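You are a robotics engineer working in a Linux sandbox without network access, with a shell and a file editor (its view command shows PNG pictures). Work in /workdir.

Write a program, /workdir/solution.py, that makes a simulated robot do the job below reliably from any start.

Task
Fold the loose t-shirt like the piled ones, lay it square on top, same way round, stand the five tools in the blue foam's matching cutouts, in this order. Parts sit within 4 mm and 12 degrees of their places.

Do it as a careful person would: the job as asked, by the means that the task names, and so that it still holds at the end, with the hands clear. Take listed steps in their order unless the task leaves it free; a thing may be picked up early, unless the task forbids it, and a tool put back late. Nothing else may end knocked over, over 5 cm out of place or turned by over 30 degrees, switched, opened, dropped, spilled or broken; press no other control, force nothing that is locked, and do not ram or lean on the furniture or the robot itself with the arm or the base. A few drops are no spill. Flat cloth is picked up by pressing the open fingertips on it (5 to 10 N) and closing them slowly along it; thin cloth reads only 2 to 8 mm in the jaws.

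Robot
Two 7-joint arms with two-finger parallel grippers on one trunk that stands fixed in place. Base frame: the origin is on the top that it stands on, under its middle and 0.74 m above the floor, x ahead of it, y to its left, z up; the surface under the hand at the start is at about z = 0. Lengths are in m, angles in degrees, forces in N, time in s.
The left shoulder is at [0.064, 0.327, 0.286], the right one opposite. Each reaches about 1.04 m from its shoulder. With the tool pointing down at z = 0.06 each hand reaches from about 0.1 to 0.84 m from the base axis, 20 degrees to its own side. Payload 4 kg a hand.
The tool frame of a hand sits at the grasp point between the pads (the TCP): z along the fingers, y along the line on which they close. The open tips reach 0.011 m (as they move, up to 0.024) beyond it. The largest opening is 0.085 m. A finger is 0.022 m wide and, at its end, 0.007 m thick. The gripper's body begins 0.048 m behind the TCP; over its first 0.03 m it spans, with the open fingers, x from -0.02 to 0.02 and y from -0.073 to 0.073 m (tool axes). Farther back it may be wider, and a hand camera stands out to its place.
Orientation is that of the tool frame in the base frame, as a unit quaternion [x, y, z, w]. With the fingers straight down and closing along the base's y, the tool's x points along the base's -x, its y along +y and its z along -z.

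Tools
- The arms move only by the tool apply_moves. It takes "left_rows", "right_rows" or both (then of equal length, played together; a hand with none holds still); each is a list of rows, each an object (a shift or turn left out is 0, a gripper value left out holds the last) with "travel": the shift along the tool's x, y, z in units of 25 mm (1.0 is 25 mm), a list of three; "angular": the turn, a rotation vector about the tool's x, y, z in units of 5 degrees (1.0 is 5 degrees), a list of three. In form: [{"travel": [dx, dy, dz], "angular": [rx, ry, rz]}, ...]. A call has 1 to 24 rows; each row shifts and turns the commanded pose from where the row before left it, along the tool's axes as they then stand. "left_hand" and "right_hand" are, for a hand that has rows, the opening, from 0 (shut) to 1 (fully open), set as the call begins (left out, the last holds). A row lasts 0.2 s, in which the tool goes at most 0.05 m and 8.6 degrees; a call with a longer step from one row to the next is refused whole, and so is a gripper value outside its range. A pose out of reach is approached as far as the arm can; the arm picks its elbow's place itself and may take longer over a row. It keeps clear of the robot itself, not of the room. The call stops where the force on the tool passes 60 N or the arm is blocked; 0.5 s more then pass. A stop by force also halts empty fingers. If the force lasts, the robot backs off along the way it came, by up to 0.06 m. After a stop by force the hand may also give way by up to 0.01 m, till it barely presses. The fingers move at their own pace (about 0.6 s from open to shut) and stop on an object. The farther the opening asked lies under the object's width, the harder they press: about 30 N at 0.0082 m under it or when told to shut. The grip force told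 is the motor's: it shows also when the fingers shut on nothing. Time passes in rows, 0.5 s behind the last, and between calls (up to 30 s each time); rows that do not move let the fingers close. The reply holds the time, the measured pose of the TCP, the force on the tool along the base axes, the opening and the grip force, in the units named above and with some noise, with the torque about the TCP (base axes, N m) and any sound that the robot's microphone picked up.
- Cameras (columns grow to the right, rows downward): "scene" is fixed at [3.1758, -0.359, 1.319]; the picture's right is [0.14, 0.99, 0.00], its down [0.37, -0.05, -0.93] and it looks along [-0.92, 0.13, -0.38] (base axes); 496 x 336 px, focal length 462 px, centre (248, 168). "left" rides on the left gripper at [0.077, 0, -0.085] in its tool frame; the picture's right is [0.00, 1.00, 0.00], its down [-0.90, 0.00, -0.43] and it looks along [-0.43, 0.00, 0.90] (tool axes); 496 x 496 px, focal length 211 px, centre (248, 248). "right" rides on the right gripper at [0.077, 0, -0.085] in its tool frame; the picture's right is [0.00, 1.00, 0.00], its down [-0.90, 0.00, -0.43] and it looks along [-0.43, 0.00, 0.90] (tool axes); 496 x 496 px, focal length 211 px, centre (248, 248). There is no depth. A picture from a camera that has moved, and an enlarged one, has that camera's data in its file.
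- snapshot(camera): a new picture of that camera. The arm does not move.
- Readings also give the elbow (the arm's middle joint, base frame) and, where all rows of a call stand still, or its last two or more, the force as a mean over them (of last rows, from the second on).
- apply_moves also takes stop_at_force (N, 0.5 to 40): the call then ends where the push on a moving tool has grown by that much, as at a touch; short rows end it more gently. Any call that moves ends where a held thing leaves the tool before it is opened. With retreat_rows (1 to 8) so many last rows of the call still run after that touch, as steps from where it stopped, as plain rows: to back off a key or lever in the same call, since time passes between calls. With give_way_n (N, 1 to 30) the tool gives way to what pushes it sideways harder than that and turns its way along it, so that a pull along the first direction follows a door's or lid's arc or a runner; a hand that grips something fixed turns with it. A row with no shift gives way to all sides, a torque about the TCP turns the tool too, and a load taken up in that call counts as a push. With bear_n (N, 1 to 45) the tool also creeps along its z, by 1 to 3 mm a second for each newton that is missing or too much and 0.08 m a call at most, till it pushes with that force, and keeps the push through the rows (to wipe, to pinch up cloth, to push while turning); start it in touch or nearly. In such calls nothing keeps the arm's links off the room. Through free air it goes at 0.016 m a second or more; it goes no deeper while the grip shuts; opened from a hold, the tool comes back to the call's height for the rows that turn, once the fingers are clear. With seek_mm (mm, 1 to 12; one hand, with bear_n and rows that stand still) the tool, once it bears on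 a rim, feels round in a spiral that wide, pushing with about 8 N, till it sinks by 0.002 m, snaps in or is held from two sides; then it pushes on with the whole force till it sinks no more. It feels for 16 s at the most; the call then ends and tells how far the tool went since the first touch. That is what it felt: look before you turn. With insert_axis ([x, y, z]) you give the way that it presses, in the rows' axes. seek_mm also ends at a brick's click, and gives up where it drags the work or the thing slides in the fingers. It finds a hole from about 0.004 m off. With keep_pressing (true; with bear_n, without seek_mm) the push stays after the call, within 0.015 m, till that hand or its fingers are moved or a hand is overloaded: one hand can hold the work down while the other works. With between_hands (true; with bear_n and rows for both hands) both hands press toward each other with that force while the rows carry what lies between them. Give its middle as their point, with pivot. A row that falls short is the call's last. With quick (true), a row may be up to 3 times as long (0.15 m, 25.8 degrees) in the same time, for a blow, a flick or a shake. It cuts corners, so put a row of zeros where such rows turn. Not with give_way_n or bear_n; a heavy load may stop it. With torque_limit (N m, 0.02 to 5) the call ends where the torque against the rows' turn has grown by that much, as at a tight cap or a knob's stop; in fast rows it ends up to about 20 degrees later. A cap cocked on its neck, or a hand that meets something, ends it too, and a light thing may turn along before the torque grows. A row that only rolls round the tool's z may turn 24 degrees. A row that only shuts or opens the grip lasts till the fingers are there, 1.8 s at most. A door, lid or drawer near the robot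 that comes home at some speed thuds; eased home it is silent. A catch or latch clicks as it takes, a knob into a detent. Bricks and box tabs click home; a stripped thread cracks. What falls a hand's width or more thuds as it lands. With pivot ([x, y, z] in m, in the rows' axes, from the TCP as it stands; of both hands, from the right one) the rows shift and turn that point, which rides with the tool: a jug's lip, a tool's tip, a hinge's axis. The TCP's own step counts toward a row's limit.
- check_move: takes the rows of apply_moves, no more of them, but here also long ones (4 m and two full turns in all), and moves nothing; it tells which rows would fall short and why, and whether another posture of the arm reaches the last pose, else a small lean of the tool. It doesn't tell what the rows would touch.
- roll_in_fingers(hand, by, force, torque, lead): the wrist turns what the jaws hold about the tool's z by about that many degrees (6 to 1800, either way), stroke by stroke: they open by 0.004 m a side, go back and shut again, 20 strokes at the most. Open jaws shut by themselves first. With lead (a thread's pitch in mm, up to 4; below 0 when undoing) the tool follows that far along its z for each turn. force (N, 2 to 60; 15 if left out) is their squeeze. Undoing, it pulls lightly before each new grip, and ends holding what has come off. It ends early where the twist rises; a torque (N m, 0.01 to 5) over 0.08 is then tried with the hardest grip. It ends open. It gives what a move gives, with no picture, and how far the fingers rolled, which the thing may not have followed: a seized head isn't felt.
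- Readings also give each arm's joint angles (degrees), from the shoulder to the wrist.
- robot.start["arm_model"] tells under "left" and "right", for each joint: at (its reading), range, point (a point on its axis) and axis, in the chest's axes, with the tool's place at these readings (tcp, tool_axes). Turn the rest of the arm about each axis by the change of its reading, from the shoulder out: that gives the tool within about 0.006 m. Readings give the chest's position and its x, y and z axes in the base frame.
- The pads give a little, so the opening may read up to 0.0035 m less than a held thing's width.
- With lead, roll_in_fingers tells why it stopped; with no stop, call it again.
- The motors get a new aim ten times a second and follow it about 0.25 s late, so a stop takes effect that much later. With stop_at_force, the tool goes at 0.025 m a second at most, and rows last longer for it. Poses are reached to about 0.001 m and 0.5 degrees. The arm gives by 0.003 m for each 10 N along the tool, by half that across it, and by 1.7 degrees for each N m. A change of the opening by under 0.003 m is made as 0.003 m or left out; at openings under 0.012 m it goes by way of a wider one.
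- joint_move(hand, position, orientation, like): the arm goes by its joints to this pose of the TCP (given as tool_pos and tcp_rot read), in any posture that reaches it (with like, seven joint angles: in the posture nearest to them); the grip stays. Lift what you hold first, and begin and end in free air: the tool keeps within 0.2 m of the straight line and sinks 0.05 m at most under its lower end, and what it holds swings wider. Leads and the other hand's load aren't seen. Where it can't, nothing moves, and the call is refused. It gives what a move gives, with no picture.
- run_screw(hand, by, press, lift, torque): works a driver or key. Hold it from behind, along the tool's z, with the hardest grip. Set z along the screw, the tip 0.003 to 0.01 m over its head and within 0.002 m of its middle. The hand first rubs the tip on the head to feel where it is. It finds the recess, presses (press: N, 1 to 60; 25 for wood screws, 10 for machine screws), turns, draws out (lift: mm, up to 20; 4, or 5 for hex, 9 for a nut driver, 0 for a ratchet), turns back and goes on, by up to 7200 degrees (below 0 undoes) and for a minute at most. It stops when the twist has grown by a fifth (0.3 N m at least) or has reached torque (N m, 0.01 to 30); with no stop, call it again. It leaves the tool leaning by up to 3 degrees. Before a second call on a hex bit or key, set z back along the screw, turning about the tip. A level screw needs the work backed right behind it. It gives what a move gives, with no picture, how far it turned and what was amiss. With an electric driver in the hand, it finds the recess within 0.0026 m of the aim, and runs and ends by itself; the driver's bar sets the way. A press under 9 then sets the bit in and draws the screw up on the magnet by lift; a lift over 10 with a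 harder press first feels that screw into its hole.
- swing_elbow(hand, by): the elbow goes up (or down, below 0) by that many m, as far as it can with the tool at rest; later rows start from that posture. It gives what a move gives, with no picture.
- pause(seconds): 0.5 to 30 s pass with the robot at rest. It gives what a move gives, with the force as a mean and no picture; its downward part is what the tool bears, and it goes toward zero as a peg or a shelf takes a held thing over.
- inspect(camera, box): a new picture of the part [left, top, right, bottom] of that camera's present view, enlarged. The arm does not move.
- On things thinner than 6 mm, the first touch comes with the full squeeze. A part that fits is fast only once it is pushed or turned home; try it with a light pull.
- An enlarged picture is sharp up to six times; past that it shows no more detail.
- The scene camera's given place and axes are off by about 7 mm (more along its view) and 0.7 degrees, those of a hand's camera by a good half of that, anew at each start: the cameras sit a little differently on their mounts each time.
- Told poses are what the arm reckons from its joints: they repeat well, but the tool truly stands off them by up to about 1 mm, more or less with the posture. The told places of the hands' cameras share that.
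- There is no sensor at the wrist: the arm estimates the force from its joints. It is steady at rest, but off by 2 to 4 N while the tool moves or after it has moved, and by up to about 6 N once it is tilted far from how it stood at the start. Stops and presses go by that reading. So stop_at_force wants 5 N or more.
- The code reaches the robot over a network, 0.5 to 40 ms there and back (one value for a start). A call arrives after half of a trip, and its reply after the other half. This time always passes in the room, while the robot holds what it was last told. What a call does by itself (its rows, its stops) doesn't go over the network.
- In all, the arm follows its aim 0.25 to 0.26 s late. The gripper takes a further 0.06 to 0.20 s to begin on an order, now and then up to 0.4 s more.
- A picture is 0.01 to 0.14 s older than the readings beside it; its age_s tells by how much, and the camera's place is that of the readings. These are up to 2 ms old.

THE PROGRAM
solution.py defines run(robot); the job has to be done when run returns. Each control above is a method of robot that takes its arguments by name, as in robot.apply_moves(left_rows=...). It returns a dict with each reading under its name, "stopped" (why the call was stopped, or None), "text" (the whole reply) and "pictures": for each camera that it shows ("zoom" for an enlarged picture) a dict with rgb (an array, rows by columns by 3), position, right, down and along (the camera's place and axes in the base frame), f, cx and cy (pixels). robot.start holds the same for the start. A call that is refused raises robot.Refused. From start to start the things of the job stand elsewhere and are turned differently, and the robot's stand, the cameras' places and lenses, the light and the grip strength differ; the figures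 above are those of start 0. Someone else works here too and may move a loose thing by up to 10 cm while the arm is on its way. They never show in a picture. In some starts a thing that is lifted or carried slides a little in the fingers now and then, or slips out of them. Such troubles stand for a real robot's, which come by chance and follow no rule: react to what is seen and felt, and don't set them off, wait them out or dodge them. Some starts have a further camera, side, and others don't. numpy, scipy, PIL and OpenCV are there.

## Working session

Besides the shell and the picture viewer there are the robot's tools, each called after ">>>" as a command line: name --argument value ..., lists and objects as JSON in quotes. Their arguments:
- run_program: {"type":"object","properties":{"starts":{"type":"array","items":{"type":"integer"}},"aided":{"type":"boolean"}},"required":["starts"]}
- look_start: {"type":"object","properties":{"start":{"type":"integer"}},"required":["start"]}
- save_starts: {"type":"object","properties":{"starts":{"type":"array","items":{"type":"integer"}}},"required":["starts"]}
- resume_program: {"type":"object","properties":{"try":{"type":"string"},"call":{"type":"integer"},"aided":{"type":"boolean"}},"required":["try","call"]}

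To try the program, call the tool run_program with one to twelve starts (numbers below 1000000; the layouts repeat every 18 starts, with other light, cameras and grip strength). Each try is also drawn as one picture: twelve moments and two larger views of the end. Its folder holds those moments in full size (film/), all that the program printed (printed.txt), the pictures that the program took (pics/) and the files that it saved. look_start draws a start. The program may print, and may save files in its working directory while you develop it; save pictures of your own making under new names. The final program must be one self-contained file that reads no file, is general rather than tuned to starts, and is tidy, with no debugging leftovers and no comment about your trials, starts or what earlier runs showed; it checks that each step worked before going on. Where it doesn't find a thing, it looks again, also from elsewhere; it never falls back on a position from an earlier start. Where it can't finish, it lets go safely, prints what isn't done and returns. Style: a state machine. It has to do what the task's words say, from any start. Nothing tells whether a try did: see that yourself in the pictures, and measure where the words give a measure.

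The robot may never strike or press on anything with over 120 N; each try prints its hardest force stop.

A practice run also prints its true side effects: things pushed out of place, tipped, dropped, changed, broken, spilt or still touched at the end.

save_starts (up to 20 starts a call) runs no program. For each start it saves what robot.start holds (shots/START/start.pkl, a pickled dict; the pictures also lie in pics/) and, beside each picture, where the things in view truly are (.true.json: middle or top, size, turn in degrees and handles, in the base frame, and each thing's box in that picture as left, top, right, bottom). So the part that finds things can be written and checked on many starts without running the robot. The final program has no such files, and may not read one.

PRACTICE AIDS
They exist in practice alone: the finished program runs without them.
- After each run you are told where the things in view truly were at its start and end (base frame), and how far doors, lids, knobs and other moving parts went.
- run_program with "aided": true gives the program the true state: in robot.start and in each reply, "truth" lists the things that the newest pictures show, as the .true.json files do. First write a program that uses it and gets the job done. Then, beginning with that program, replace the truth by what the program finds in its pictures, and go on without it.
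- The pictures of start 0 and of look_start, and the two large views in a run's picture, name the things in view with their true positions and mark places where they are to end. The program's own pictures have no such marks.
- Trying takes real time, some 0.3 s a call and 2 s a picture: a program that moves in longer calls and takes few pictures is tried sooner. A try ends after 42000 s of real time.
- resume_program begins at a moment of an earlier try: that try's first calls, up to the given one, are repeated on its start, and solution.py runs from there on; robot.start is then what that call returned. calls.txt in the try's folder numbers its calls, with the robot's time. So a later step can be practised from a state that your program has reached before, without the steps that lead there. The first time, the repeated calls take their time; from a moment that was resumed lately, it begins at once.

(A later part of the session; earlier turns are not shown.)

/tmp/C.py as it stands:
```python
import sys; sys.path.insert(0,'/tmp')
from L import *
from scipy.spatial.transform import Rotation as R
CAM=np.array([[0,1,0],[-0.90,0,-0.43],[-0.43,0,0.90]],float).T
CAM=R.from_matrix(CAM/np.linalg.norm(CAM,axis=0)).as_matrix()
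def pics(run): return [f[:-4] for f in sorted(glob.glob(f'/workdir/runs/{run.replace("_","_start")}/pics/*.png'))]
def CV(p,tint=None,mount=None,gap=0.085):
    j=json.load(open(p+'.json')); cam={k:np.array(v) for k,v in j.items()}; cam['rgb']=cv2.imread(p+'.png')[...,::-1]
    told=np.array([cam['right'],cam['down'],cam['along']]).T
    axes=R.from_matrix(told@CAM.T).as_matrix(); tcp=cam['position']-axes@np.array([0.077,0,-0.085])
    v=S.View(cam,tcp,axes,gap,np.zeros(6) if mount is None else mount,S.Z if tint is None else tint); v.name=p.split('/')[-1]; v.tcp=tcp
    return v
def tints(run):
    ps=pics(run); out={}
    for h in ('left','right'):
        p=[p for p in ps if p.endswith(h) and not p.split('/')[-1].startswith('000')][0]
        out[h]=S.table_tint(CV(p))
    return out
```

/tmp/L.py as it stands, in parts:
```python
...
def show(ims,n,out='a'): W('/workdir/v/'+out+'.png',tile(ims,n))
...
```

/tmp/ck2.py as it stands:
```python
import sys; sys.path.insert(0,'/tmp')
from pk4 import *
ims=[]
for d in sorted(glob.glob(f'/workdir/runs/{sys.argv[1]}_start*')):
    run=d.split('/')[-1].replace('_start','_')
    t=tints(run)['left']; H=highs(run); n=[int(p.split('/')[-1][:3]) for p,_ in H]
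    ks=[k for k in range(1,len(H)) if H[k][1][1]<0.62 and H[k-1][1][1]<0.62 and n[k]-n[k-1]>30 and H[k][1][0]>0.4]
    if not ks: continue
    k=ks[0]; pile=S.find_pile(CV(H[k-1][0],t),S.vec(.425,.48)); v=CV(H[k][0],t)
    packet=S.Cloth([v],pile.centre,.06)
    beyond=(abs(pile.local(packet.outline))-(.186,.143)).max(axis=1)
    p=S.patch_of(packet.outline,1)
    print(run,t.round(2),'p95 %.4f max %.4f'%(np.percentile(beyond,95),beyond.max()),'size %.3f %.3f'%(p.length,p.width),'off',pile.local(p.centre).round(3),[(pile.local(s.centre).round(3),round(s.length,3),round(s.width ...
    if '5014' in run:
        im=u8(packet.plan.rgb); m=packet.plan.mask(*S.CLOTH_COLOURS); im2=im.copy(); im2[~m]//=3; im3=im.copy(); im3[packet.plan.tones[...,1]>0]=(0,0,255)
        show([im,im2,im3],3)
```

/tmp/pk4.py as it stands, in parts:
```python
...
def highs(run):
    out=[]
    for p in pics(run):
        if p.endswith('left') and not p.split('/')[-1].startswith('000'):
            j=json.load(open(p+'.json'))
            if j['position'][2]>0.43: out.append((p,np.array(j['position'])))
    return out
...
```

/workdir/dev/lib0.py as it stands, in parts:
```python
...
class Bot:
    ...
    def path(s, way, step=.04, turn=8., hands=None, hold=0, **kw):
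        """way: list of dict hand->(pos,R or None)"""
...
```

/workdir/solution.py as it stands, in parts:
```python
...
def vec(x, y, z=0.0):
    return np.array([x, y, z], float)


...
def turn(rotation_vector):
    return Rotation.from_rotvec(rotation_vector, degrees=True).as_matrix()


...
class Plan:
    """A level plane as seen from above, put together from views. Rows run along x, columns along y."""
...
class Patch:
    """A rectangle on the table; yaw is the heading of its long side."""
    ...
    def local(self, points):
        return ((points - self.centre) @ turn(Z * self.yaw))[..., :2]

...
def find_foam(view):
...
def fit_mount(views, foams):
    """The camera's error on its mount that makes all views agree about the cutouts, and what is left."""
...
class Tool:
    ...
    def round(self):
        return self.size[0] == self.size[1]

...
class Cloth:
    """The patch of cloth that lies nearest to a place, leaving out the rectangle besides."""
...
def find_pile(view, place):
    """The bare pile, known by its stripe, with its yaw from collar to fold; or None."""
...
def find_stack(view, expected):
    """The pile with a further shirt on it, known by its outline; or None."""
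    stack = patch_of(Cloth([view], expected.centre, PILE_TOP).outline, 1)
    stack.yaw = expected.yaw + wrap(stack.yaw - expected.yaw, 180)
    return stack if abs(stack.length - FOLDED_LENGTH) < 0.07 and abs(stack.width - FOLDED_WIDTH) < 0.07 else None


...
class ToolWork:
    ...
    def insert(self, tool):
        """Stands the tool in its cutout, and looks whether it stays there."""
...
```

```bash
cd /workdir; python3 /tmp/pk4.py 029; cp v/a.png v/b.png; python3 /tmp/ck2.py 029
```

```text
029_5009 [  0.12  -0.28 181.56] p95 0.0008 max 0.0055 size 0.359 0.280 off [ 0.011 -0.003] [(array([ 0.076, -0.006]), np.float64(0.222), np.float64(0.035))]
029_5011 [  0.16  -0.28 203.46] p95 0.0037 max 0.0061 size 0.361 0.275 off [0.01  0.004] [(array([ 0.083, -0.002]), np.float64(0.227), np.float64(0.033))]
```

View /workdir/v/b.png

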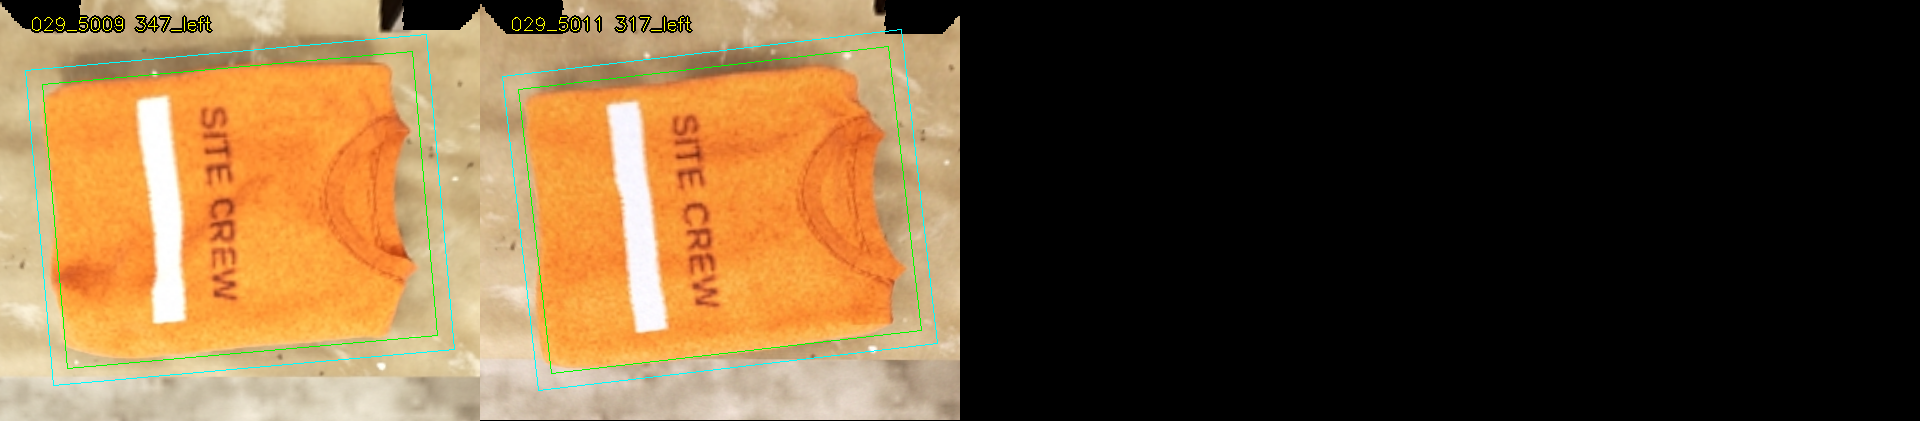

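>>> run_program --starts '[5016,5017,5018,5019,5020,5021,5022,5023,5024,5025]'

```text
start 5016: the program ran to its end; ended at 792 s after 485 calls; force stops 0; side effects: none; picture: runs/030_start5016/film.png
truly, at the start (base frame, m): crew t-shirt middle [0.321, 0.264, 0.014], its own corners (two of the hem, then the upper outer ends) [[0.545, 0.089, 0.002], [0.534, 0.462, 0.002], [0.201, 0.527, 0.009], [0.228, 0.046, 0.002]], the middle of its top edge [0.18, 0.267, 0.002], 43% lying open; earplug jar middle [0.525, -0.104, 0.029], turned -5.0 degrees; pocket tape middle [0.464, -0.256, 0.017], turned -128.0 degrees; pocket level middle [0.519, -0.001, 0.017], turned 126.0 degrees; lockout padlock middle [0.538, 0.781, 0.038], turned -79.0 degrees; penlight middle [0.541, 0.595, 0.036], turned -167.0 degrees; tool foam middle [0.31, -0.105, 0.011], turned 90.0 degrees; folded crew t-shirt middle [0.237, 0.742, 0.029], turned 95.0 degrees; folded crew t-shirt middle [0.232, 0.744, 0.009], turned 92.0 degrees
truly, at the end (base frame, m): crew t-shirt middle [0.261, 0.739, 0.051], its own corners (two of the hem, then the upper outer ends) [[0.132, 0.676, 0.041], [0.159, 0.749, 0.045], [0.199, 0.696, 0.043], [0.19, 0.777, 0.058]], the middle of its top edge [0.079, 0.727, 0.042], 29% lying open; earplug jar middle [0.275, -0.16, 0.037], turned 7.0 degrees; pocket tape middle [0.276, -0.06, 0.025], turned -91.0 degrees; pocket level middle [0.353, -0.07, 0.025], turned -90.0 degrees; lockout padlock middle [0.353, -0.167, 0.046], turned 90.0 degrees; penlight middle [0.318, -0.117, 0.044], turned 154.0 degrees; folded crew t-shirt middle [0.244, 0.737, 0.029], turned 95.0 degrees; folded crew t-shirt middle [0.233, 0.737, 0.009], turned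 92.0 degrees; tool foam middle [0.309, -0.106, 0.011], turned 90.0 degrees
Done.

start 5017: the program ran to its end; ended at 759 s after 469 calls; force stops 0; side effects: none; picture: runs/030_start5017/film.png
truly, at the start (base frame, m): crew t-shirt middle [0.321, 0.264, 0.014], its own corners (two of the hem, then the upper outer ends) [[0.545, 0.089, 0.002], [0.534, 0.462, 0.002], [0.201, 0.527, 0.009], [0.228, 0.047, 0.002]], the middle of its top edge [0.18, 0.267, 0.002], 43% lying open; earplug jar middle [0.526, -0.016, 0.029], turned -36.0 degrees; pocket tape middle [0.434, -0.145, 0.017], turned -72.0 degrees; pocket level middle [0.463, -0.017, 0.017], turned 82.0 degrees; lockout padlock middle [0.478, 0.505, 0.038], turned 67.0 degrees; penlight middle [0.552, 0.534, 0.036], turned 32.0 degrees; tool foam middle [0.31, -0.105, 0.011], turned 90.0 degrees; folded crew t-shirt middle [0.195, 0.729, 0.029], turned 101.0 degrees
truly, at the end (base frame, m): crew t-shirt middle [0.212, 0.731, 0.052], its own corners (two of the hem, then the upper outer ends) [[0.116, 0.687, 0.047], [0.104, 0.737, 0.043], [0.166, 0.69, 0.046], [0.199, 0.71, 0.061]], the middle of its top edge [0.024, 0.701, 0.042], 30% lying open; earplug jar middle [0.276, -0.162, 0.037], turned -33.0 degrees; pocket tape middle [0.28, -0.061, 0.025], turned -90.0 degrees; pocket level middle [0.355, -0.072, 0.025], turned 89.0 degrees; lockout padlock middle [0.356, -0.166, 0.046], turned -90.0 degrees; penlight middle [0.318, -0.118, 0.044], turned 0.0 degrees; folded crew t-shirt middle [0.19, 0.724, 0.029], turned 102.0 degrees; tool foam middle [0.311, -0.106, 0.011], turned 89.0 degrees
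Done.

start 5018: the program ran to its end; ended at 1057 s after 674 calls; force stops 0; side effects: none; picture: runs/030_start5018/film.png
truly, at the start (base frame, m): crew t-shirt middle [0.346, 0.255, 0.014], its own corners (two of the hem, then the upper outer ends) [[0.578, 0.09, 0.002], [0.552, 0.461, 0.002], [0.216, 0.513, 0.009], [0.261, 0.035, 0.002]], the middle of its top edge [0.206, 0.253, 0.002], 43% lying open; earplug jar middle [0.443, -0.061, 0.029], turned -67.0 degrees; pocket tape middle [0.507, -0.203, 0.017], turned 142.0 degrees; pocket level middle [0.33, -0.29, 0.017], turned 54.0 degrees; lockout padlock middle [0.547, 0.753, 0.038], turned -163.0 degrees; penlight middle [0.574, 0.635, 0.036], turned 110.0 degrees; tool foam middle [0.31, -0.105, 0.011], turned 90.0 degrees
truly, at the end (base frame, m): crew t-shirt middle [0.29, 0.767, 0.05], its own corners (two of the hem, then the upper outer ends) [[0.166, 0.686, 0.042], [0.182, 0.763, 0.041], [0.25, 0.709, 0.04], [0.215, 0.805, 0.049]], the middle of its top edge [0.108, 0.727, 0.041], 30% lying open; earplug jar middle [0.277, -0.159, 0.037], turned -80.0 degrees; pocket tape middle [0.278, -0.061, 0.025], turned -90.0 degrees; pocket level middle [0.355, -0.07, 0.025], turned -90.0 degrees; lockout padlock middle [0.354, -0.165, 0.046], turned 90.0 degrees; penlight middle [0.317, -0.119, 0.044], turned 19.0 degrees; folded crew t-shirt middle [0.275, 0.761, 0.029], turned 102.0 degrees; folded crew t-shirt middle [0.265, 0.758, 0.009], turned 100.0 degrees; tool foam middle [0.31, -0.106, 0.011], turned 90.0 degrees
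stand_tools: stopped in row 8 (right hand): the held thing left the tool; the commanded pose is now the measured one
stand_tools: stopped in row 16 (right hand): the held thing left the tool; the commanded pose is now the measured one
stand_tools: the jar is not in the fingers
stand_tools: the padlock does not go into its cutout
stand_tools: stopped in row 10 (right hand): the held thing left the tool; the commanded pose is now the measured one
Done.

start 5019: the program ran to its end; ended at 853 s after 552 calls; force stops 0; side effects: none; picture: runs/030_start5019/film.png
truly, at the start (base frame, m): crew t-shirt middle [0.321, 0.264, 0.014], its own corners (two of the hem, then the upper outer ends) [[0.545, 0.089, 0.002], [0.534, 0.462, 0.002], [0.201, 0.527, 0.009], [0.228, 0.046, 0.002]], the middle of its top edge [0.18, 0.267, 0.002], 43% lying open; earplug jar middle [0.478, 0.037, 0.029], turned 25.0 degrees; pocket tape middle [0.433, -0.186, 0.017], turned 179.0 degrees; pocket level middle [0.511, -0.125, 0.017], turned 100.0 degrees; lockout padlock middle [0.56, 0.813, 0.038], turned -114.0 degrees; penlight middle [0.461, 0.478, 0.036], turned 6.0 degrees; tool foam middle [0.31, -0.105, 0.011], turned 90.0 degrees
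truly, at the end (base frame, m): earplug jar middle [0.279, -0.16, 0.037], turned -7.0 degrees; pocket tape middle [0.281, -0.061, 0.025], turned -90.0 degrees; pocket level middle [0.358, -0.071, 0.025], turned 90.0 degrees; lockout padlock middle [0.358, -0.166, 0.046], turned 90.0 degrees; penlight middle [0.318, -0.118, 0.044], turned -104.0 degrees; tool foam middle [0.312, -0.106, 0.011], turned 90.0 degrees
park_tools: the tape is not in the fingers
park_tools: stopped in row 6 (right hand): the held thing left the tool; the commanded pose is now the measured one
stand_tools: the jar does not go into its cutout
stand_tools: the jar does not go into its cutout
Done.

start 5020: the program ran to its end; ended at 851 s after 534 calls; force stops 0; side effects: none; picture: runs/030_start5020/film.png
truly, at the start (base frame, m): crew t-shirt middle [0.351, 0.252, 0.014], its own corners (two of the hem, then the upper outer ends) [[0.584, 0.09, 0.002], [0.553, 0.461, 0.002], [0.218, 0.509, 0.009], [0.267, 0.032, 0.002]], the middle of its top edge [0.21, 0.248, 0.002], 43% lying open; earplug jar middle [0.455, -0.073, 0.029], turned 69.0 degrees; pocket tape middle [0.448, -0.221, 0.017], turned -55.0 degrees; pocket level middle [0.543, -0.119, 0.017], turned -142.0 degrees; lockout padlock middle [0.528, 0.727, 0.038], turned -74.0 degrees; penlight middle [0.546, 0.612, 0.036], turned -75.0 degrees; tool foam middle [0.31, -0.105, 0.011], turned 90.0 degrees; folded crew t-shirt middle [0.284, 0.71, 0.029], turned 90.0 degrees
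truly, at the end (base frame, m): crew t-shirt middle [0.295, 0.711, 0.05], its own corners (two of the hem, then the upper outer ends) [[0.161, 0.663, 0.042], [0.197, 0.716, 0.049], [0.225, 0.704, 0.044], [0.224, 0.76, 0.053]], the middle of its top edge [0.108, 0.702, 0.041], 30% lying open; earplug jar middle [0.275, -0.162, 0.037], turned 75.0 degrees; pocket tape middle [0.278, -0.061, 0.025], turned 91.0 degrees; pocket level middle [0.355, -0.071, 0.025], turned -90.0 degrees; lockout padlock middle [0.356, -0.167, 0.046], turned 90.0 degrees; penlight middle [0.319, -0.119, 0.044], turned -105.0 degrees; folded crew t-shirt middle [0.278, 0.708, 0.029], turned 91.0 degrees; folded crew t-shirt middle [0.267, 0.709, 0.009], turned 89.0 degrees; tool foam middle [0.31, -0.106, 0.011], turned 90.0 degrees
park_tools: stopped in row 7 (right hand): the held thing left the tool; the commanded pose is now the measured one
stand_tools: stopped in row 11 (right hand): the held thing left the tool; the commanded pose is now the measured one
stand_tools: the padlock does not go into its cutout
Done.

start 5021: the program ran to its end; ended at 829 s after 497 calls; force stops 0; side effects: none; picture: runs/030_start5021/film.png
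truly, at the start (base frame, m): crew t-shirt middle [0.321, 0.264, 0.014], its own corners (two of the hem, then the upper outer ends) [[0.545, 0.089, 0.002], [0.534, 0.462, 0.002], [0.201, 0.527, 0.009], [0.228, 0.046, 0.002]], the middle of its top edge [0.18, 0.267, 0.002], 43% lying open; earplug jar middle [0.468, 0.031, 0.029], turned -89.0 degrees; pocket tape middle [0.461, -0.163, 0.017], turned -81.0 degrees; pocket level middle [0.544, -0.154, 0.017], turned 110.0 degrees; lockout padlock middle [0.463, 0.497, 0.038], turned 55.0 degrees; penlight middle [0.547, 0.591, 0.036], turned 157.0 degrees; tool foam middle [0.31, -0.105, 0.011], turned 90.0 degrees
truly, at the end (base frame, m): crew t-shirt middle [0.246, 0.738, 0.049], its own corners (two of the hem, then the upper outer ends) [[0.083, 0.671, 0.041], [0.135, 0.751, 0.041], [0.199, 0.689, 0.041], [0.186, 0.786, 0.049]], the middle of its top edge [0.067, 0.73, 0.041], 29% lying open; earplug jar middle [0.278, -0.16, 0.037], turned -113.0 degrees; pocket tape middle [0.28, -0.059, 0.025], turned -90.0 degrees; pocket level middle [0.356, -0.071, 0.025], turned -90.0 degrees; lockout padlock middle [0.356, -0.164, 0.046], turned -90.0 degrees; penlight middle [0.319, -0.116, 0.044], turned 121.0 degrees; folded crew t-shirt middle [0.23, 0.732, 0.029], turned 91.0 degrees; folded crew t-shirt middle [0.219, 0.738, 0.009], turned 89.0 degrees; tool foam middle [0.311, -0.105, 0.011], turned 90.0 degrees
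Done.

start 5022: the program ran to its end; ended at 843 s after 536 calls; force stops 0; side effects: none; picture: runs/030_start5022/film.png
truly, at the start (base frame, m): crew t-shirt middle [0.321, 0.264, 0.014], its own corners (two of the hem, then the upper outer ends) [[0.545, 0.089, 0.002], [0.534, 0.462, 0.002], [0.201, 0.527, 0.009], [0.228, 0.047, 0.002]], the middle of its top edge [0.18, 0.267, 0.002], 43% lying open; earplug jar middle [0.512, -0.211, 0.029], turned -73.0 degrees; pocket tape middle [0.372, -0.279, 0.017], turned -153.0 degrees; pocket level middle [0.533, 0.001, 0.017], turned -116.0 degrees; lockout padlock middle [0.523, 0.573, 0.038], turned -47.0 degrees; penlight middle [0.568, 0.453, 0.036], turned -55.0 degrees; tool foam middle [0.31, -0.105, 0.011], turned 90.0 degrees
truly, at the end (base frame, m): crew t-shirt middle [0.29, 0.728, 0.051], its own corners (two of the hem, then the upper outer ends) [[0.129, 0.654, 0.041], [0.197, 0.726, 0.041], [0.226, 0.723, 0.04], [0.308, 0.644, 0.047]], the middle of its top edge [0.109, 0.715, 0.043], 29% lying open; earplug jar middle [0.276, -0.16, 0.037], turned -50.0 degrees; pocket tape middle [0.278, -0.061, 0.025], turned -90.0 degrees; pocket level middle [0.356, -0.071, 0.025], turned -90.0 degrees; lockout padlock middle [0.354, -0.165, 0.046], turned -91.0 degrees; penlight middle [0.318, -0.117, 0.044], turned -70.0 degrees; folded crew t-shirt middle [0.269, 0.725, 0.029], turned 92.0 degrees; folded crew t-shirt middle [0.258, 0.729, 0.009], turned 90.0 degrees; tool foam middle [0.31, -0.105, 0.011], turned 89.0 degrees
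stand_tools: stopped in row 7 (right hand): the held thing left the tool; the commanded pose is now the measured one
stand_tools: stopped in row 7 (right hand): the held thing left the tool; the commanded pose is now the measured one
Done.

start 5023: the program ran to its end; ended at 755 s after 473 calls; force stops 0; side effects: none; picture: runs/030_start5023/film.png
truly, at the start (base frame, m): crew t-shirt middle [0.29, 0.254, 0.014], its own corners (two of the hem, then the upper outer ends) [[0.511, 0.074, 0.002], [0.508, 0.447, 0.002], [0.176, 0.519, 0.009], [0.19, 0.04, 0.002]], the middle of its top edge [0.15, 0.26, 0.002], 43% lying open; earplug jar middle [0.517, 0.015, 0.029], turned 106.0 degrees; pocket tape middle [0.437, -0.173, 0.017], turned -29.0 degrees; pocket level middle [0.53, -0.127, 0.017], turned 63.0 degrees; lockout padlock middle [0.52, 0.694, 0.038], turned 84.0 degrees; penlight middle [0.449, 0.565, 0.036], turned -87.0 degrees; tool foam middle [0.31, -0.105, 0.011], turned 90.0 degrees
truly, at the end (base frame, m): crew t-shirt middle [0.202, 0.754, 0.049], its own corners (two of the hem, then the upper outer ends) [[0.084, 0.668, 0.042], [0.082, 0.741, 0.041], [0.172, 0.7, 0.04], [0.128, 0.782, 0.049]], the middle of its top edge [0.023, 0.703, 0.041], 30% lying open; earplug jar middle [0.274, -0.159, 0.037], turned 113.0 degrees; pocket tape middle [0.278, -0.057, 0.025], turned 89.0 degrees; pocket level middle [0.354, -0.068, 0.025], turned 90.0 degrees; lockout padlock middle [0.354, -0.165, 0.046], turned -90.0 degrees; penlight middle [0.318, -0.117, 0.044], turned -127.0 degrees; folded crew t-shirt middle [0.186, 0.745, 0.029], turned 109.0 degrees; folded crew t-shirt middle [0.178, 0.748, 0.009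], turned 106.0 degrees; tool foam middle [0.309, -0.104, 0.011], turned 90.0 degrees
park_tools: stopped in row 14 (right hand): the held thing left the tool; the commanded pose is now the measured one
Done.

start 5024: the program ran to its end; ended at 773 s after 475 calls; force stops 0; side effects: none; picture: runs/030_start5024/film.png
truly, at the start (base frame, m): crew t-shirt middle [0.338, 0.243, 0.014], its own corners (two of the hem, then the upper outer ends) [[0.576, 0.087, 0.002], [0.536, 0.457, 0.002], [0.199, 0.496, 0.009], [0.261, 0.021, 0.002]], the middle of its top edge [0.198, 0.236, 0.002], 42% lying open; earplug jar middle [0.432, 0.041, 0.029], turned -61.0 degrees; pocket tape middle [0.505, -0.123, 0.017], turned -89.0 degrees; pocket level middle [0.526, -0.24, 0.017], turned 159.0 degrees; lockout padlock middle [0.531, 0.742, 0.038], turned 141.0 degrees; penlight middle [0.559, 0.681, 0.036], turned -115.0 degrees; folded crew t-shirt middle [0.282, 0.768, 0.029], turned 89.0 degrees; folded crew t-shirt middle [0.277, 0.778, 0.009], turned 86.0 degrees; tool foam middle [0.31, -0.105, 0.011], turned 90.0 degrees
truly, at the end (base frame, m): crew t-shirt middle [0.291, 0.764, 0.049], its own corners (two of the hem, then the upper outer ends) [[0.148, 0.716, 0.041], [0.178, 0.793, 0.041], [0.246, 0.718, 0.04], [0.216, 0.81, 0.049]], the middle of its top edge [0.103, 0.766, 0.041], 30% lying open; earplug jar middle [0.274, -0.16, 0.037], turned -119.0 degrees; pocket tape middle [0.275, -0.058, 0.025], turned -90.0 degrees; pocket level middle [0.353, -0.071, 0.025], turned -90.0 degrees; lockout padlock middle [0.353, -0.166, 0.046], turned 90.0 degrees; penlight middle [0.317, -0.118, 0.044], turned -161.0 degrees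; folded crew t-shirt middle [0.27, 0.764, 0.029], turned 90.0 degrees; tool foam middle [0.308, -0.105, 0.011], turned 90.0 degrees
Done.

start 5025: the program ran to its end; ended at 753 s after 467 calls; force stops 0; side effects: none; picture: runs/030_start5025/film.png
truly, at the start (base frame, m): crew t-shirt middle [0.305, 0.265, 0.014], its own corners (two of the hem, then the upper outer ends) [[0.529, 0.09, 0.002], [0.519, 0.462, 0.002], [0.186, 0.528, 0.009], [0.21, 0.049, 0.002]], the middle of its top edge [0.165, 0.269, 0.002], 43% lying open; earplug jar middle [0.505, -0.004, 0.029], turned -124.0 degrees; pocket tape middle [0.441, -0.139, 0.017], turned -144.0 degrees; pocket level middle [0.491, -0.251, 0.017], turned -78.0 degrees; lockout padlock middle [0.526, 0.75, 0.038], turned 37.0 degrees; penlight middle [0.554, 0.56, 0.036], turned -159.0 degrees; tool foam middle [0.31, -0.105, 0.011], turned 90.0 degrees
truly, at the end (base frame, m): crew t-shirt middle [0.27, 0.728, 0.05], its own corners (two of the hem, then the upper outer ends) [[0.134, 0.664, 0.043], [0.165, 0.746, 0.044], [0.215, 0.675, 0.04], [0.198, 0.778, 0.049]], the middle of its top edge [0.083, 0.713, 0.041], 30% lying open; earplug jar middle [0.277, -0.159, 0.037], turned -123.0 degrees; pocket tape middle [0.28, -0.061, 0.025], turned -90.0 degrees; pocket level middle [0.357, -0.07, 0.025], turned 90.0 degrees; lockout padlock middle [0.357, -0.165, 0.046], turned -90.0 degrees; penlight middle [0.319, -0.118, 0.044], turned 166.0 degrees; folded crew t-shirt middle [0.256, 0.726, 0.029], turned 94.0 degrees; folded crew t-shirt middle [0.245, 0.726, 0.009], turned 92.0 degrees; tool foam middle [0.311, -0.105, 0.011], turned 90.0 degrees
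Done.
```

```bash
cd /workdir; cmp solution.py runs/030_start5025/solution.py && echo same-program; python3 /tmp/ck2.py 030 | sed 's/np.float64//g; s/array//g'; python3 /tmp/pk4.py 030; cp v/a.png v/b.png
cat > /tmp/end.py <<'E'
import sys; sys.path.insert(0,'/tmp')
from pk4 import *
END={5016:(.244,.737,95),5017:(.19,.724,102),5018:(.275,.761,102),5019:None,5020:(.278,.708,91),5021:(.23,.732,91),5022:(.269,.725,92),5023:(.186,.745,109),5024:(.27,.764,90),5025:(.256,.726,94)}
ims=[]
for st,e in END.items():
    run=f'030_{st}'; t=tints(run)['left']; H=highs(run)
    v=CV(H[-1][0],t)
    if e is None:
        first=S.find_pile(CV(H[0][0],t),S.vec(.25,.73)); last=S.find_stack(v,first)
        print(st,'pile seen at start',first.centre[:2].round(3),round(first.yaw,1),'at end',last.centre[:2].round(3),round(last.yaw,1))
        c,yaw=last.centre,last.yaw
    else: c,yaw=S.vec(*e[:2]),e[2]-90
    plan=S.Plan([v],(c[0]-.24,c[0]+.24,c[1]-.22,c[1]+.22),.055,.001); im=u8(plan.rgb)
    Rm=S.turn(S.Z*yaw)
    for m,col in ((0,(0,255,0)),(.015,(0,255,255))):
        pts=np.array([c+Rm@S.vec(a*(.186+m),b*(.143+m)) for a,b in ((1,1),(1,-1),(-1,-1),(-1,1))])
        cv2.polylines(im,[((pts-plan.origin)[:,1::-1]/.001).astype(np.int32)],True,col,1)
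    ims.append(lab(im,run+' '+v.name))
show(ims,4)
# tools in the foam's frame (true end values)
T={5016:[(.275,-.16),(.276,-.06),(.353,-.07),(.353,-.167),(.318,-.117),(.309,-.106,90)],
5017:[(.276,-.162),(.28,-.061),(.355,-.072),(.356,-.166),(.318,-.118),(.311,-.106,89)],
5018:[(.277,-.159),(.278,-.061),(.355,-.07),(.354,-.165),(.317,-.119),(.31,-.106,90)],
5019:[(.279,-.16),(.281,-.061),(.358,-.071),(.358,-.166),(.318,-.118),(.312,-.106,90)],
5020:[(.275,-.162),(.278,-.061),(.355,-.071),(.356,-.167),(.319,-.119),(.31,-.106,90)],
5021:[(.278,-.16),(.28,-.059),(.356,-.071),(.356,-.164),(.319,-.116),(.311,-.105,90)],
5022:[(.276,-.16),(.278,-.061),(.356,-.071),(.354,-.165),(.318,-.117),(.31,-.105,89)],
5023:[(.274,-.159),(.278,-.057),(.354,-.068),(.354,-.165),(.318,-.117),(.309,-.104,90)],
5024:[(.274,-.16),(.275,-.058),(.353,-.071),(.353,-.166),(.317,-.118),(.308,-.105,90)],
5025:[(.277,-.159),(.28,-.061),(.357,-.07),(.357,-.165),(.319,-.118),(.311,-.105,90)]}
# cutouts, relative to the foam's middle, from calibrated views of the empty foam in earlier logged runs
cs=[]
for d in sorted(glob.glob('/workdir/runs/026_start*'))[:8]:
    for f in sorted(glob.glob(d+'/v*.json'))[20:40]:
        j=J(f[:-5])
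        if j['state']=='survey' and 480<j['cam']['f']<580 and any(j['mount']):
            fo=S.find_foam(V(f[:-5]))
            if fo and len(fo.cutouts)==5: cs.append([(fo.cutouts[n].centre-fo.outline.centre)[:2] for n in ('jar','tape','level','padlock','penlight')]); break
ref=np.median(cs,axis=0); print(len(cs),(ref*1e3).round(1).tolist())
for st,r in T.items():
    loc=(np.array(r[:5])-r[5][:2])@S.turn(S.Z*(r[5][2]-90))[:2,:2]
    print(st,(np.linalg.norm(loc-ref,axis=1)*1e3).round(1))
E
python3 /tmp/end.py
```

```text
same-program
030_5016 [  0.2   -0.26 177.32] p95 0.0048 max 0.0073 size 0.367 0.285 off [ 0.009 -0.002] [(([ 0.078, -0.008]), (0.233), (0.035))]
030_5017 [  0.18  -0.31 154.25] p95 0.0054 max 0.0081 size 0.375 0.294 off [ 0.007 -0.   ] [(([ 0.075, -0.004]), (0.232), (0.039))]
030_5018 [  0.19  -0.36 211.53] p95 0.0036 max 0.0062 size 0.369 0.283 off [ 0.007 -0.001] [(([ 0.082, -0.005]), (0.234), (0.035))]
030_5019 [  0.1   -0.25 161.16] p95 -0.0002 max 0.0014 size 0.365 0.284 off [ 0.004 -0.   ] [(([ 0.075, -0.008]), (0.232), (0.034))]
030_5020 [  0.18  -0.27 165.59] p95 0.0016 max 0.0034 size 0.367 0.286 off [0.006 0.001] [(([ 0.076, -0.006]), (0.232), (0.035))]
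030_5021 [  0.19  -0.32 218.98] p95 -0.0017 max 0.0016 size 0.354 0.282 off [0.01 0.  ] [(([ 0.084, -0.004]), (0.231), (0.033))]
030_5022 [  0.27  -0.36 170.05] p95 0.0066 max 0.0089 size 0.369 0.295 off [0.009 0.002] [(([ 0.085, -0.008]), (0.238), (0.035))]
030_5023 [  0.2   -0.33 193.08] p95 -0.0013 max 0.0021 size 0.357 0.283 off [0.008 0.001] [(([ 0.083, -0.006]), (0.228), (0.034))]
030_5024 [  0.21  -0.28 175.22] p95 0.0045 max 0.0062 size 0.371 0.291 off [ 0.007 -0.   ] [(([ 0.084, -0.004]), (0.232), (0.033))]
030_5025 [  0.16  -0.3  159.91] p95 0.0030 max 0.0052 size 0.375 0.292 off [0.004 0.001] [(([ 0.075, -0.009]), (0.241), (0.034))]
5019 pile seen at start [0.273 0.744] 14.3 at end [0.274 0.746] 12.0
8 [[-33.9, -55.1], [-31.8, 45.0], [45.0, 35.0], [45.0, -60.2], [8.2, -12.0]]
5016 [1.1 1.6 1.4 1.3 1.3]
5017 [1.5 0.5 1.6 1.4 1. ]
5018 [2.2 0.2 1.  1.6 1.5]
5019 [1.4 0.8 1.  1.  2.2]
5020 [1.5 0.2 0.  1.3 1.3]
5021 [0.9 1.3 1.  1.2 1. ]
5022 [1.  1.8 0.5 1.  0.2]
5023 [1.1 2.2 1.  0.8 1.3]
5024 [0.1 2.3 1.  0.8 1.3]
5025 [1.1 1.3 1.  1.  1. ]
```

View /workdir/v/b.png

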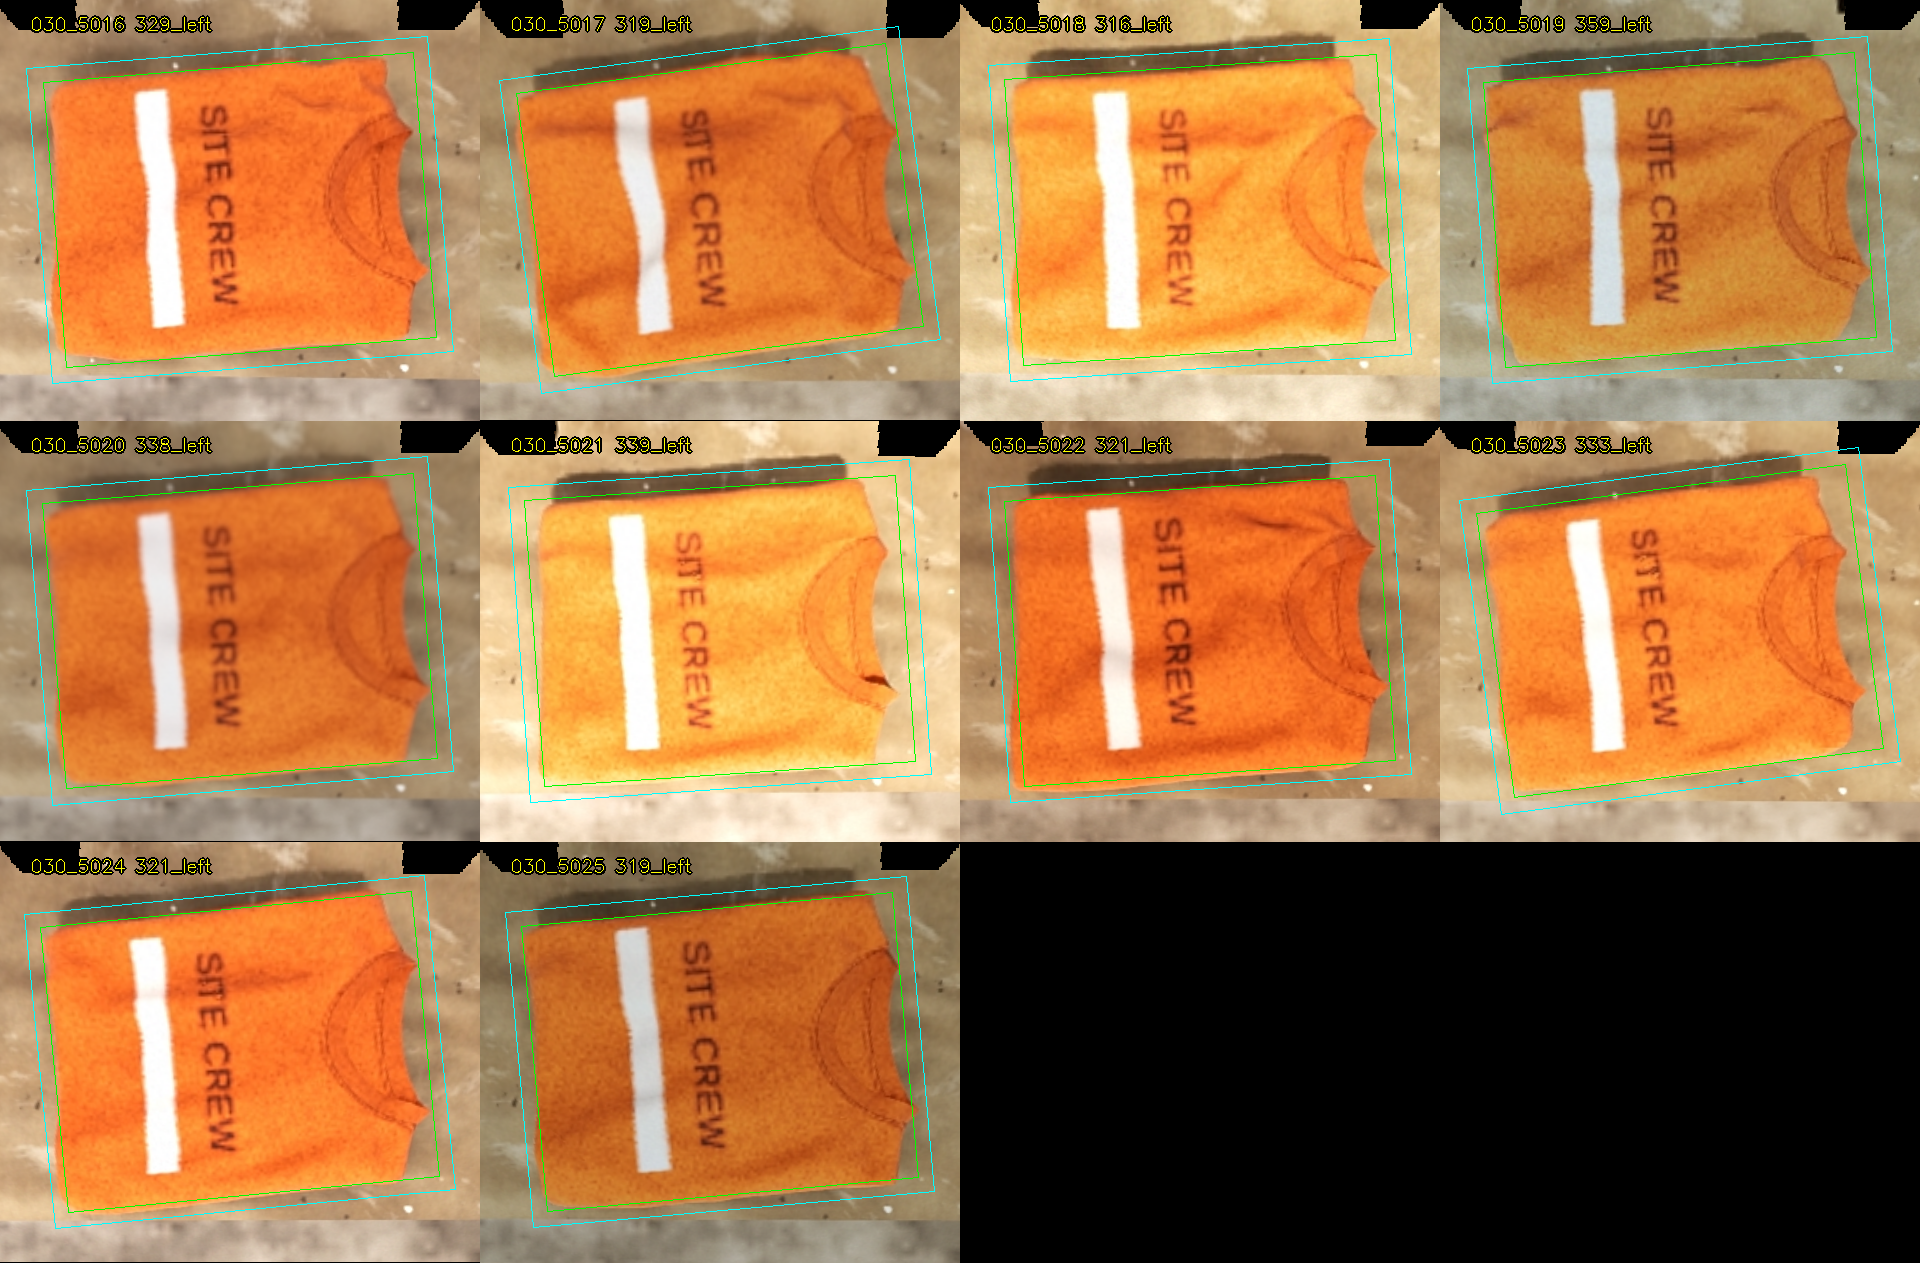

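View /workdir/v/a.png

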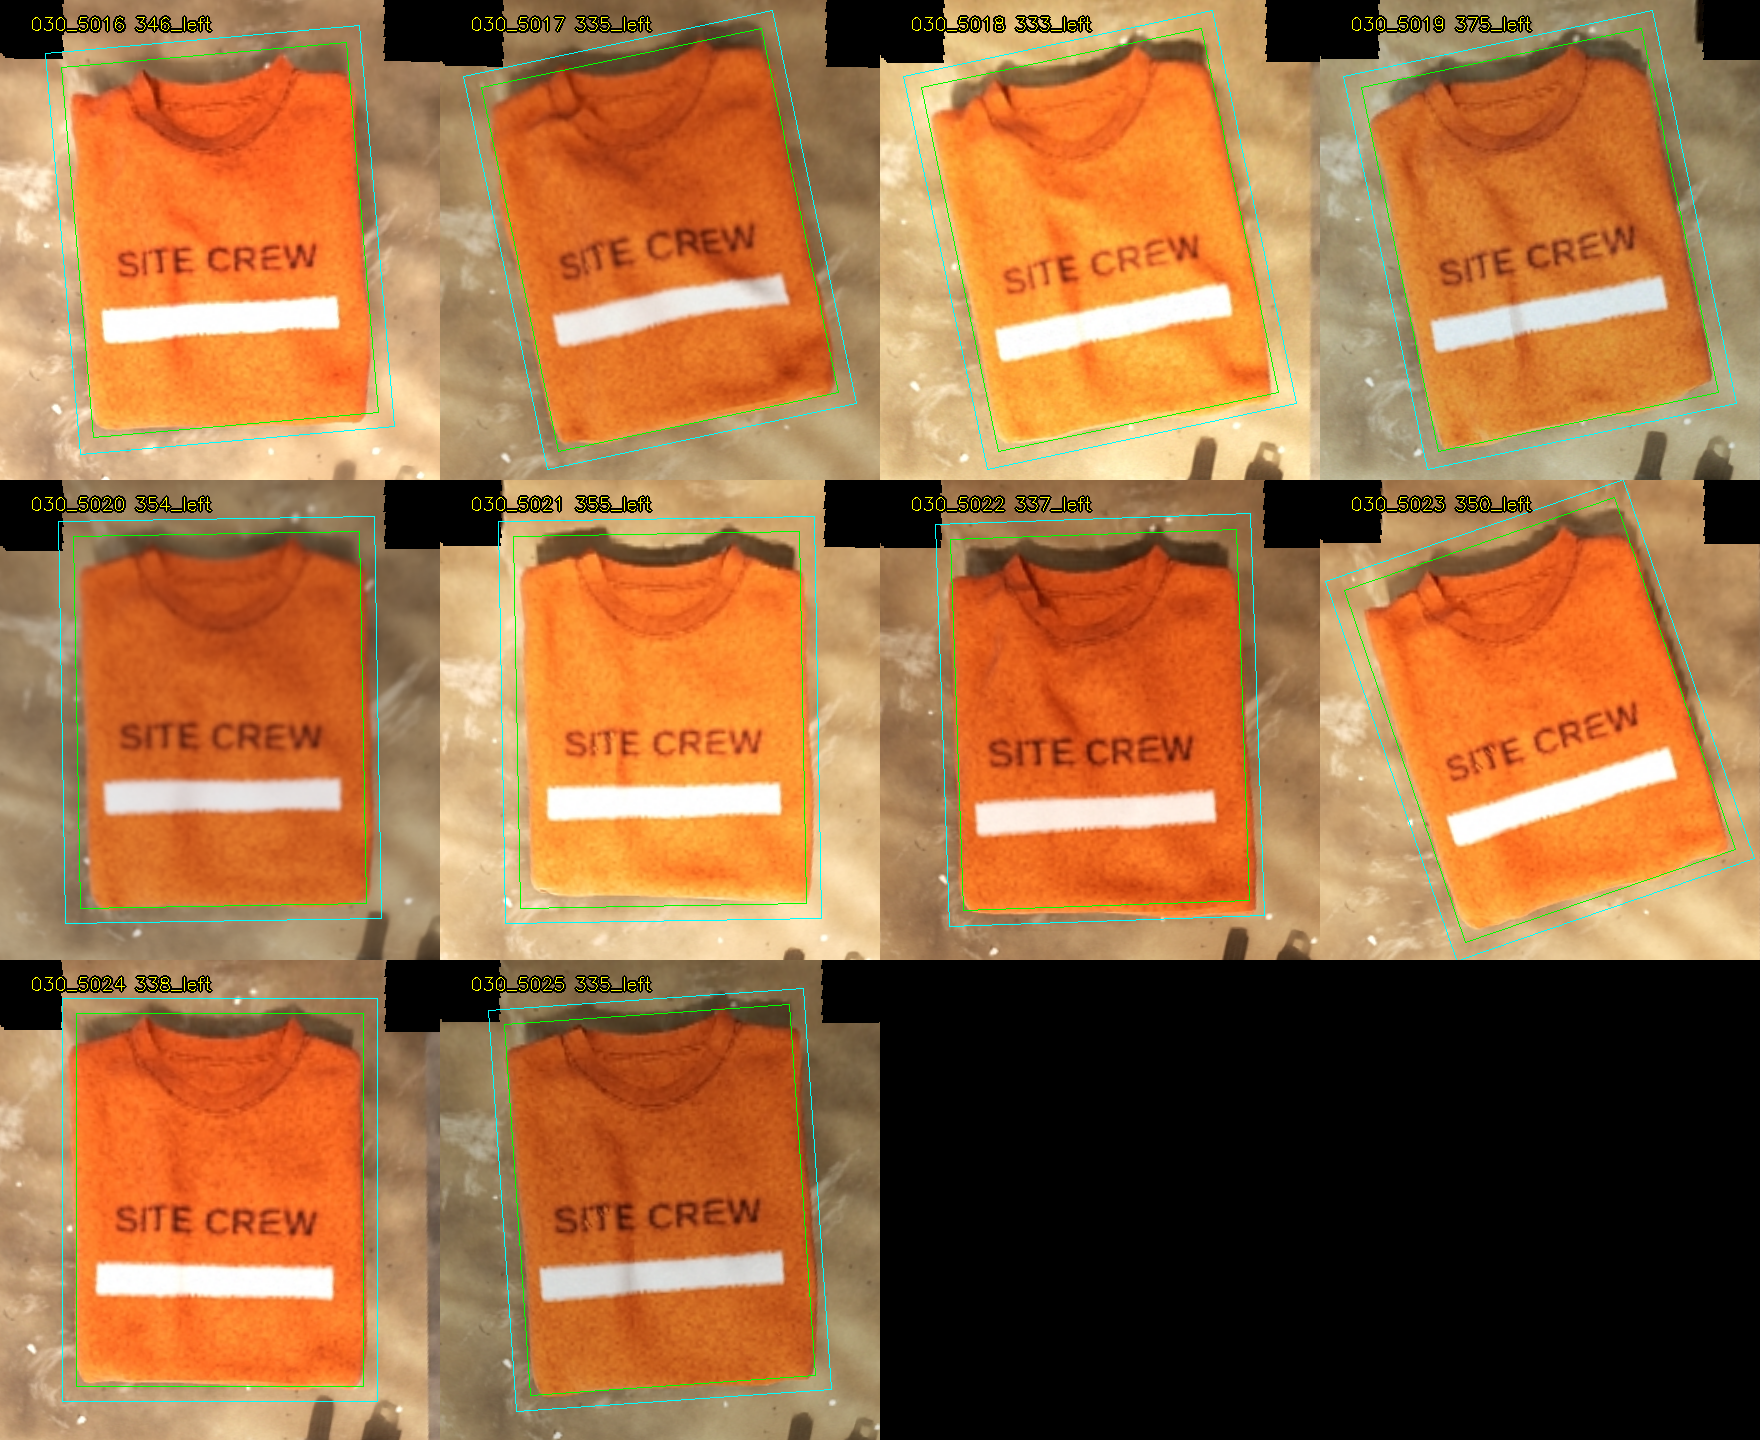

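```bash
cd /workdir; cat > /tmp/end2.py <<'E'
import sys; sys.path.insert(0,'/tmp')
from pk4 import *
END={5016:(.244,.737,95),5017:(.19,.724,102),5018:(.275,.761,102),5020:(.278,.708,91),5021:(.23,.732,91),5022:(.269,.725,92),5023:(.186,.745,109),5024:(.27,.764,90),5025:(.256,.726,94)}
for st,e in END.items():
    run=f'030_{st}'; t=tints(run)['left']; z=[p for p in pics(run) if p.endswith('zoom')]
    vs=[CV(p,t) for p in z[1:5]]
    try: m,_=S.fit_mount(vs,[S.find_foam(v) for v in vs])
    except Exception as x: print(st,'no fit',x); continue
    pile=S.Patch(S.vec(*e[:2]),e[2]-90,.372,.286)
    pk=S.Cloth([CV(highs(run)[-1][0],t,m)],pile.centre,.055); loc=pile.local(pk.outline)
    print(st,'edges vs pile, mm (collar, fold, side, side):',(np.array([-loc[:,0].min()-.186,loc[:,0].max()-.186,-loc[:,1].min()-.143,loc[:,1].max()-.143])*1e3).round(0))
E
python3 /tmp/end2.py; grep -n -i "truth\|open(\|pickle\|imwrite\|trial\|debug\|start [0-9]\|earlier run" solution.py; grep -n "print(" solution.py; grep -c "held thing left" runs/030_start*/printed.txt; cmp solution.py runs/030_start5016/solution.py && echo unchanged
```

```text
5016 edges vs pile, mm (collar, fold, side, side): [-3.  4.  0.  5.]
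5017 edges vs pile, mm (collar, fold, side, side): [-2.  5.  1.  5.]
5018 edges vs pile, mm (collar, fold, side, side): [ 2.  1. -5.  4.]
5020 edges vs pile, mm (collar, fold, side, side): [-2.  2.  1.  6.]
5021 edges vs pile, mm (collar, fold, side, side): [-7.  1. -3.  8.]
5022 edges vs pile, mm (collar, fold, side, side): [-6.  4. -3.  9.]
5023 edges vs pile, mm (collar, fold, side, side): [-2.  3. -2.  9.]
5024 edges vs pile, mm (collar, fold, side, side): [-4.  4.  5.  5.]
5025 edges vs pile, mm (collar, fold, side, side): [3. 1. 0. 6.]
385:    def footprint(self):
1709:                print(f'{state}: {setback}')
1715:        print('Not done: ' + '; '.join(undone) if undone else 'Done.')
runs/030_start5016/printed.txt:0
runs/030_start5017/printed.txt:0
runs/030_start5018/printed.txt:3
runs/030_start5019/printed.txt:1
runs/030_start5020/printed.txt:2
runs/030_start5021/printed.txt:0
runs/030_start5022/printed.txt:2
runs/030_start5023/printed.txt:1
runs/030_start5024/printed.txt:0
runs/030_start5025/printed.txt:0
unchanged
```

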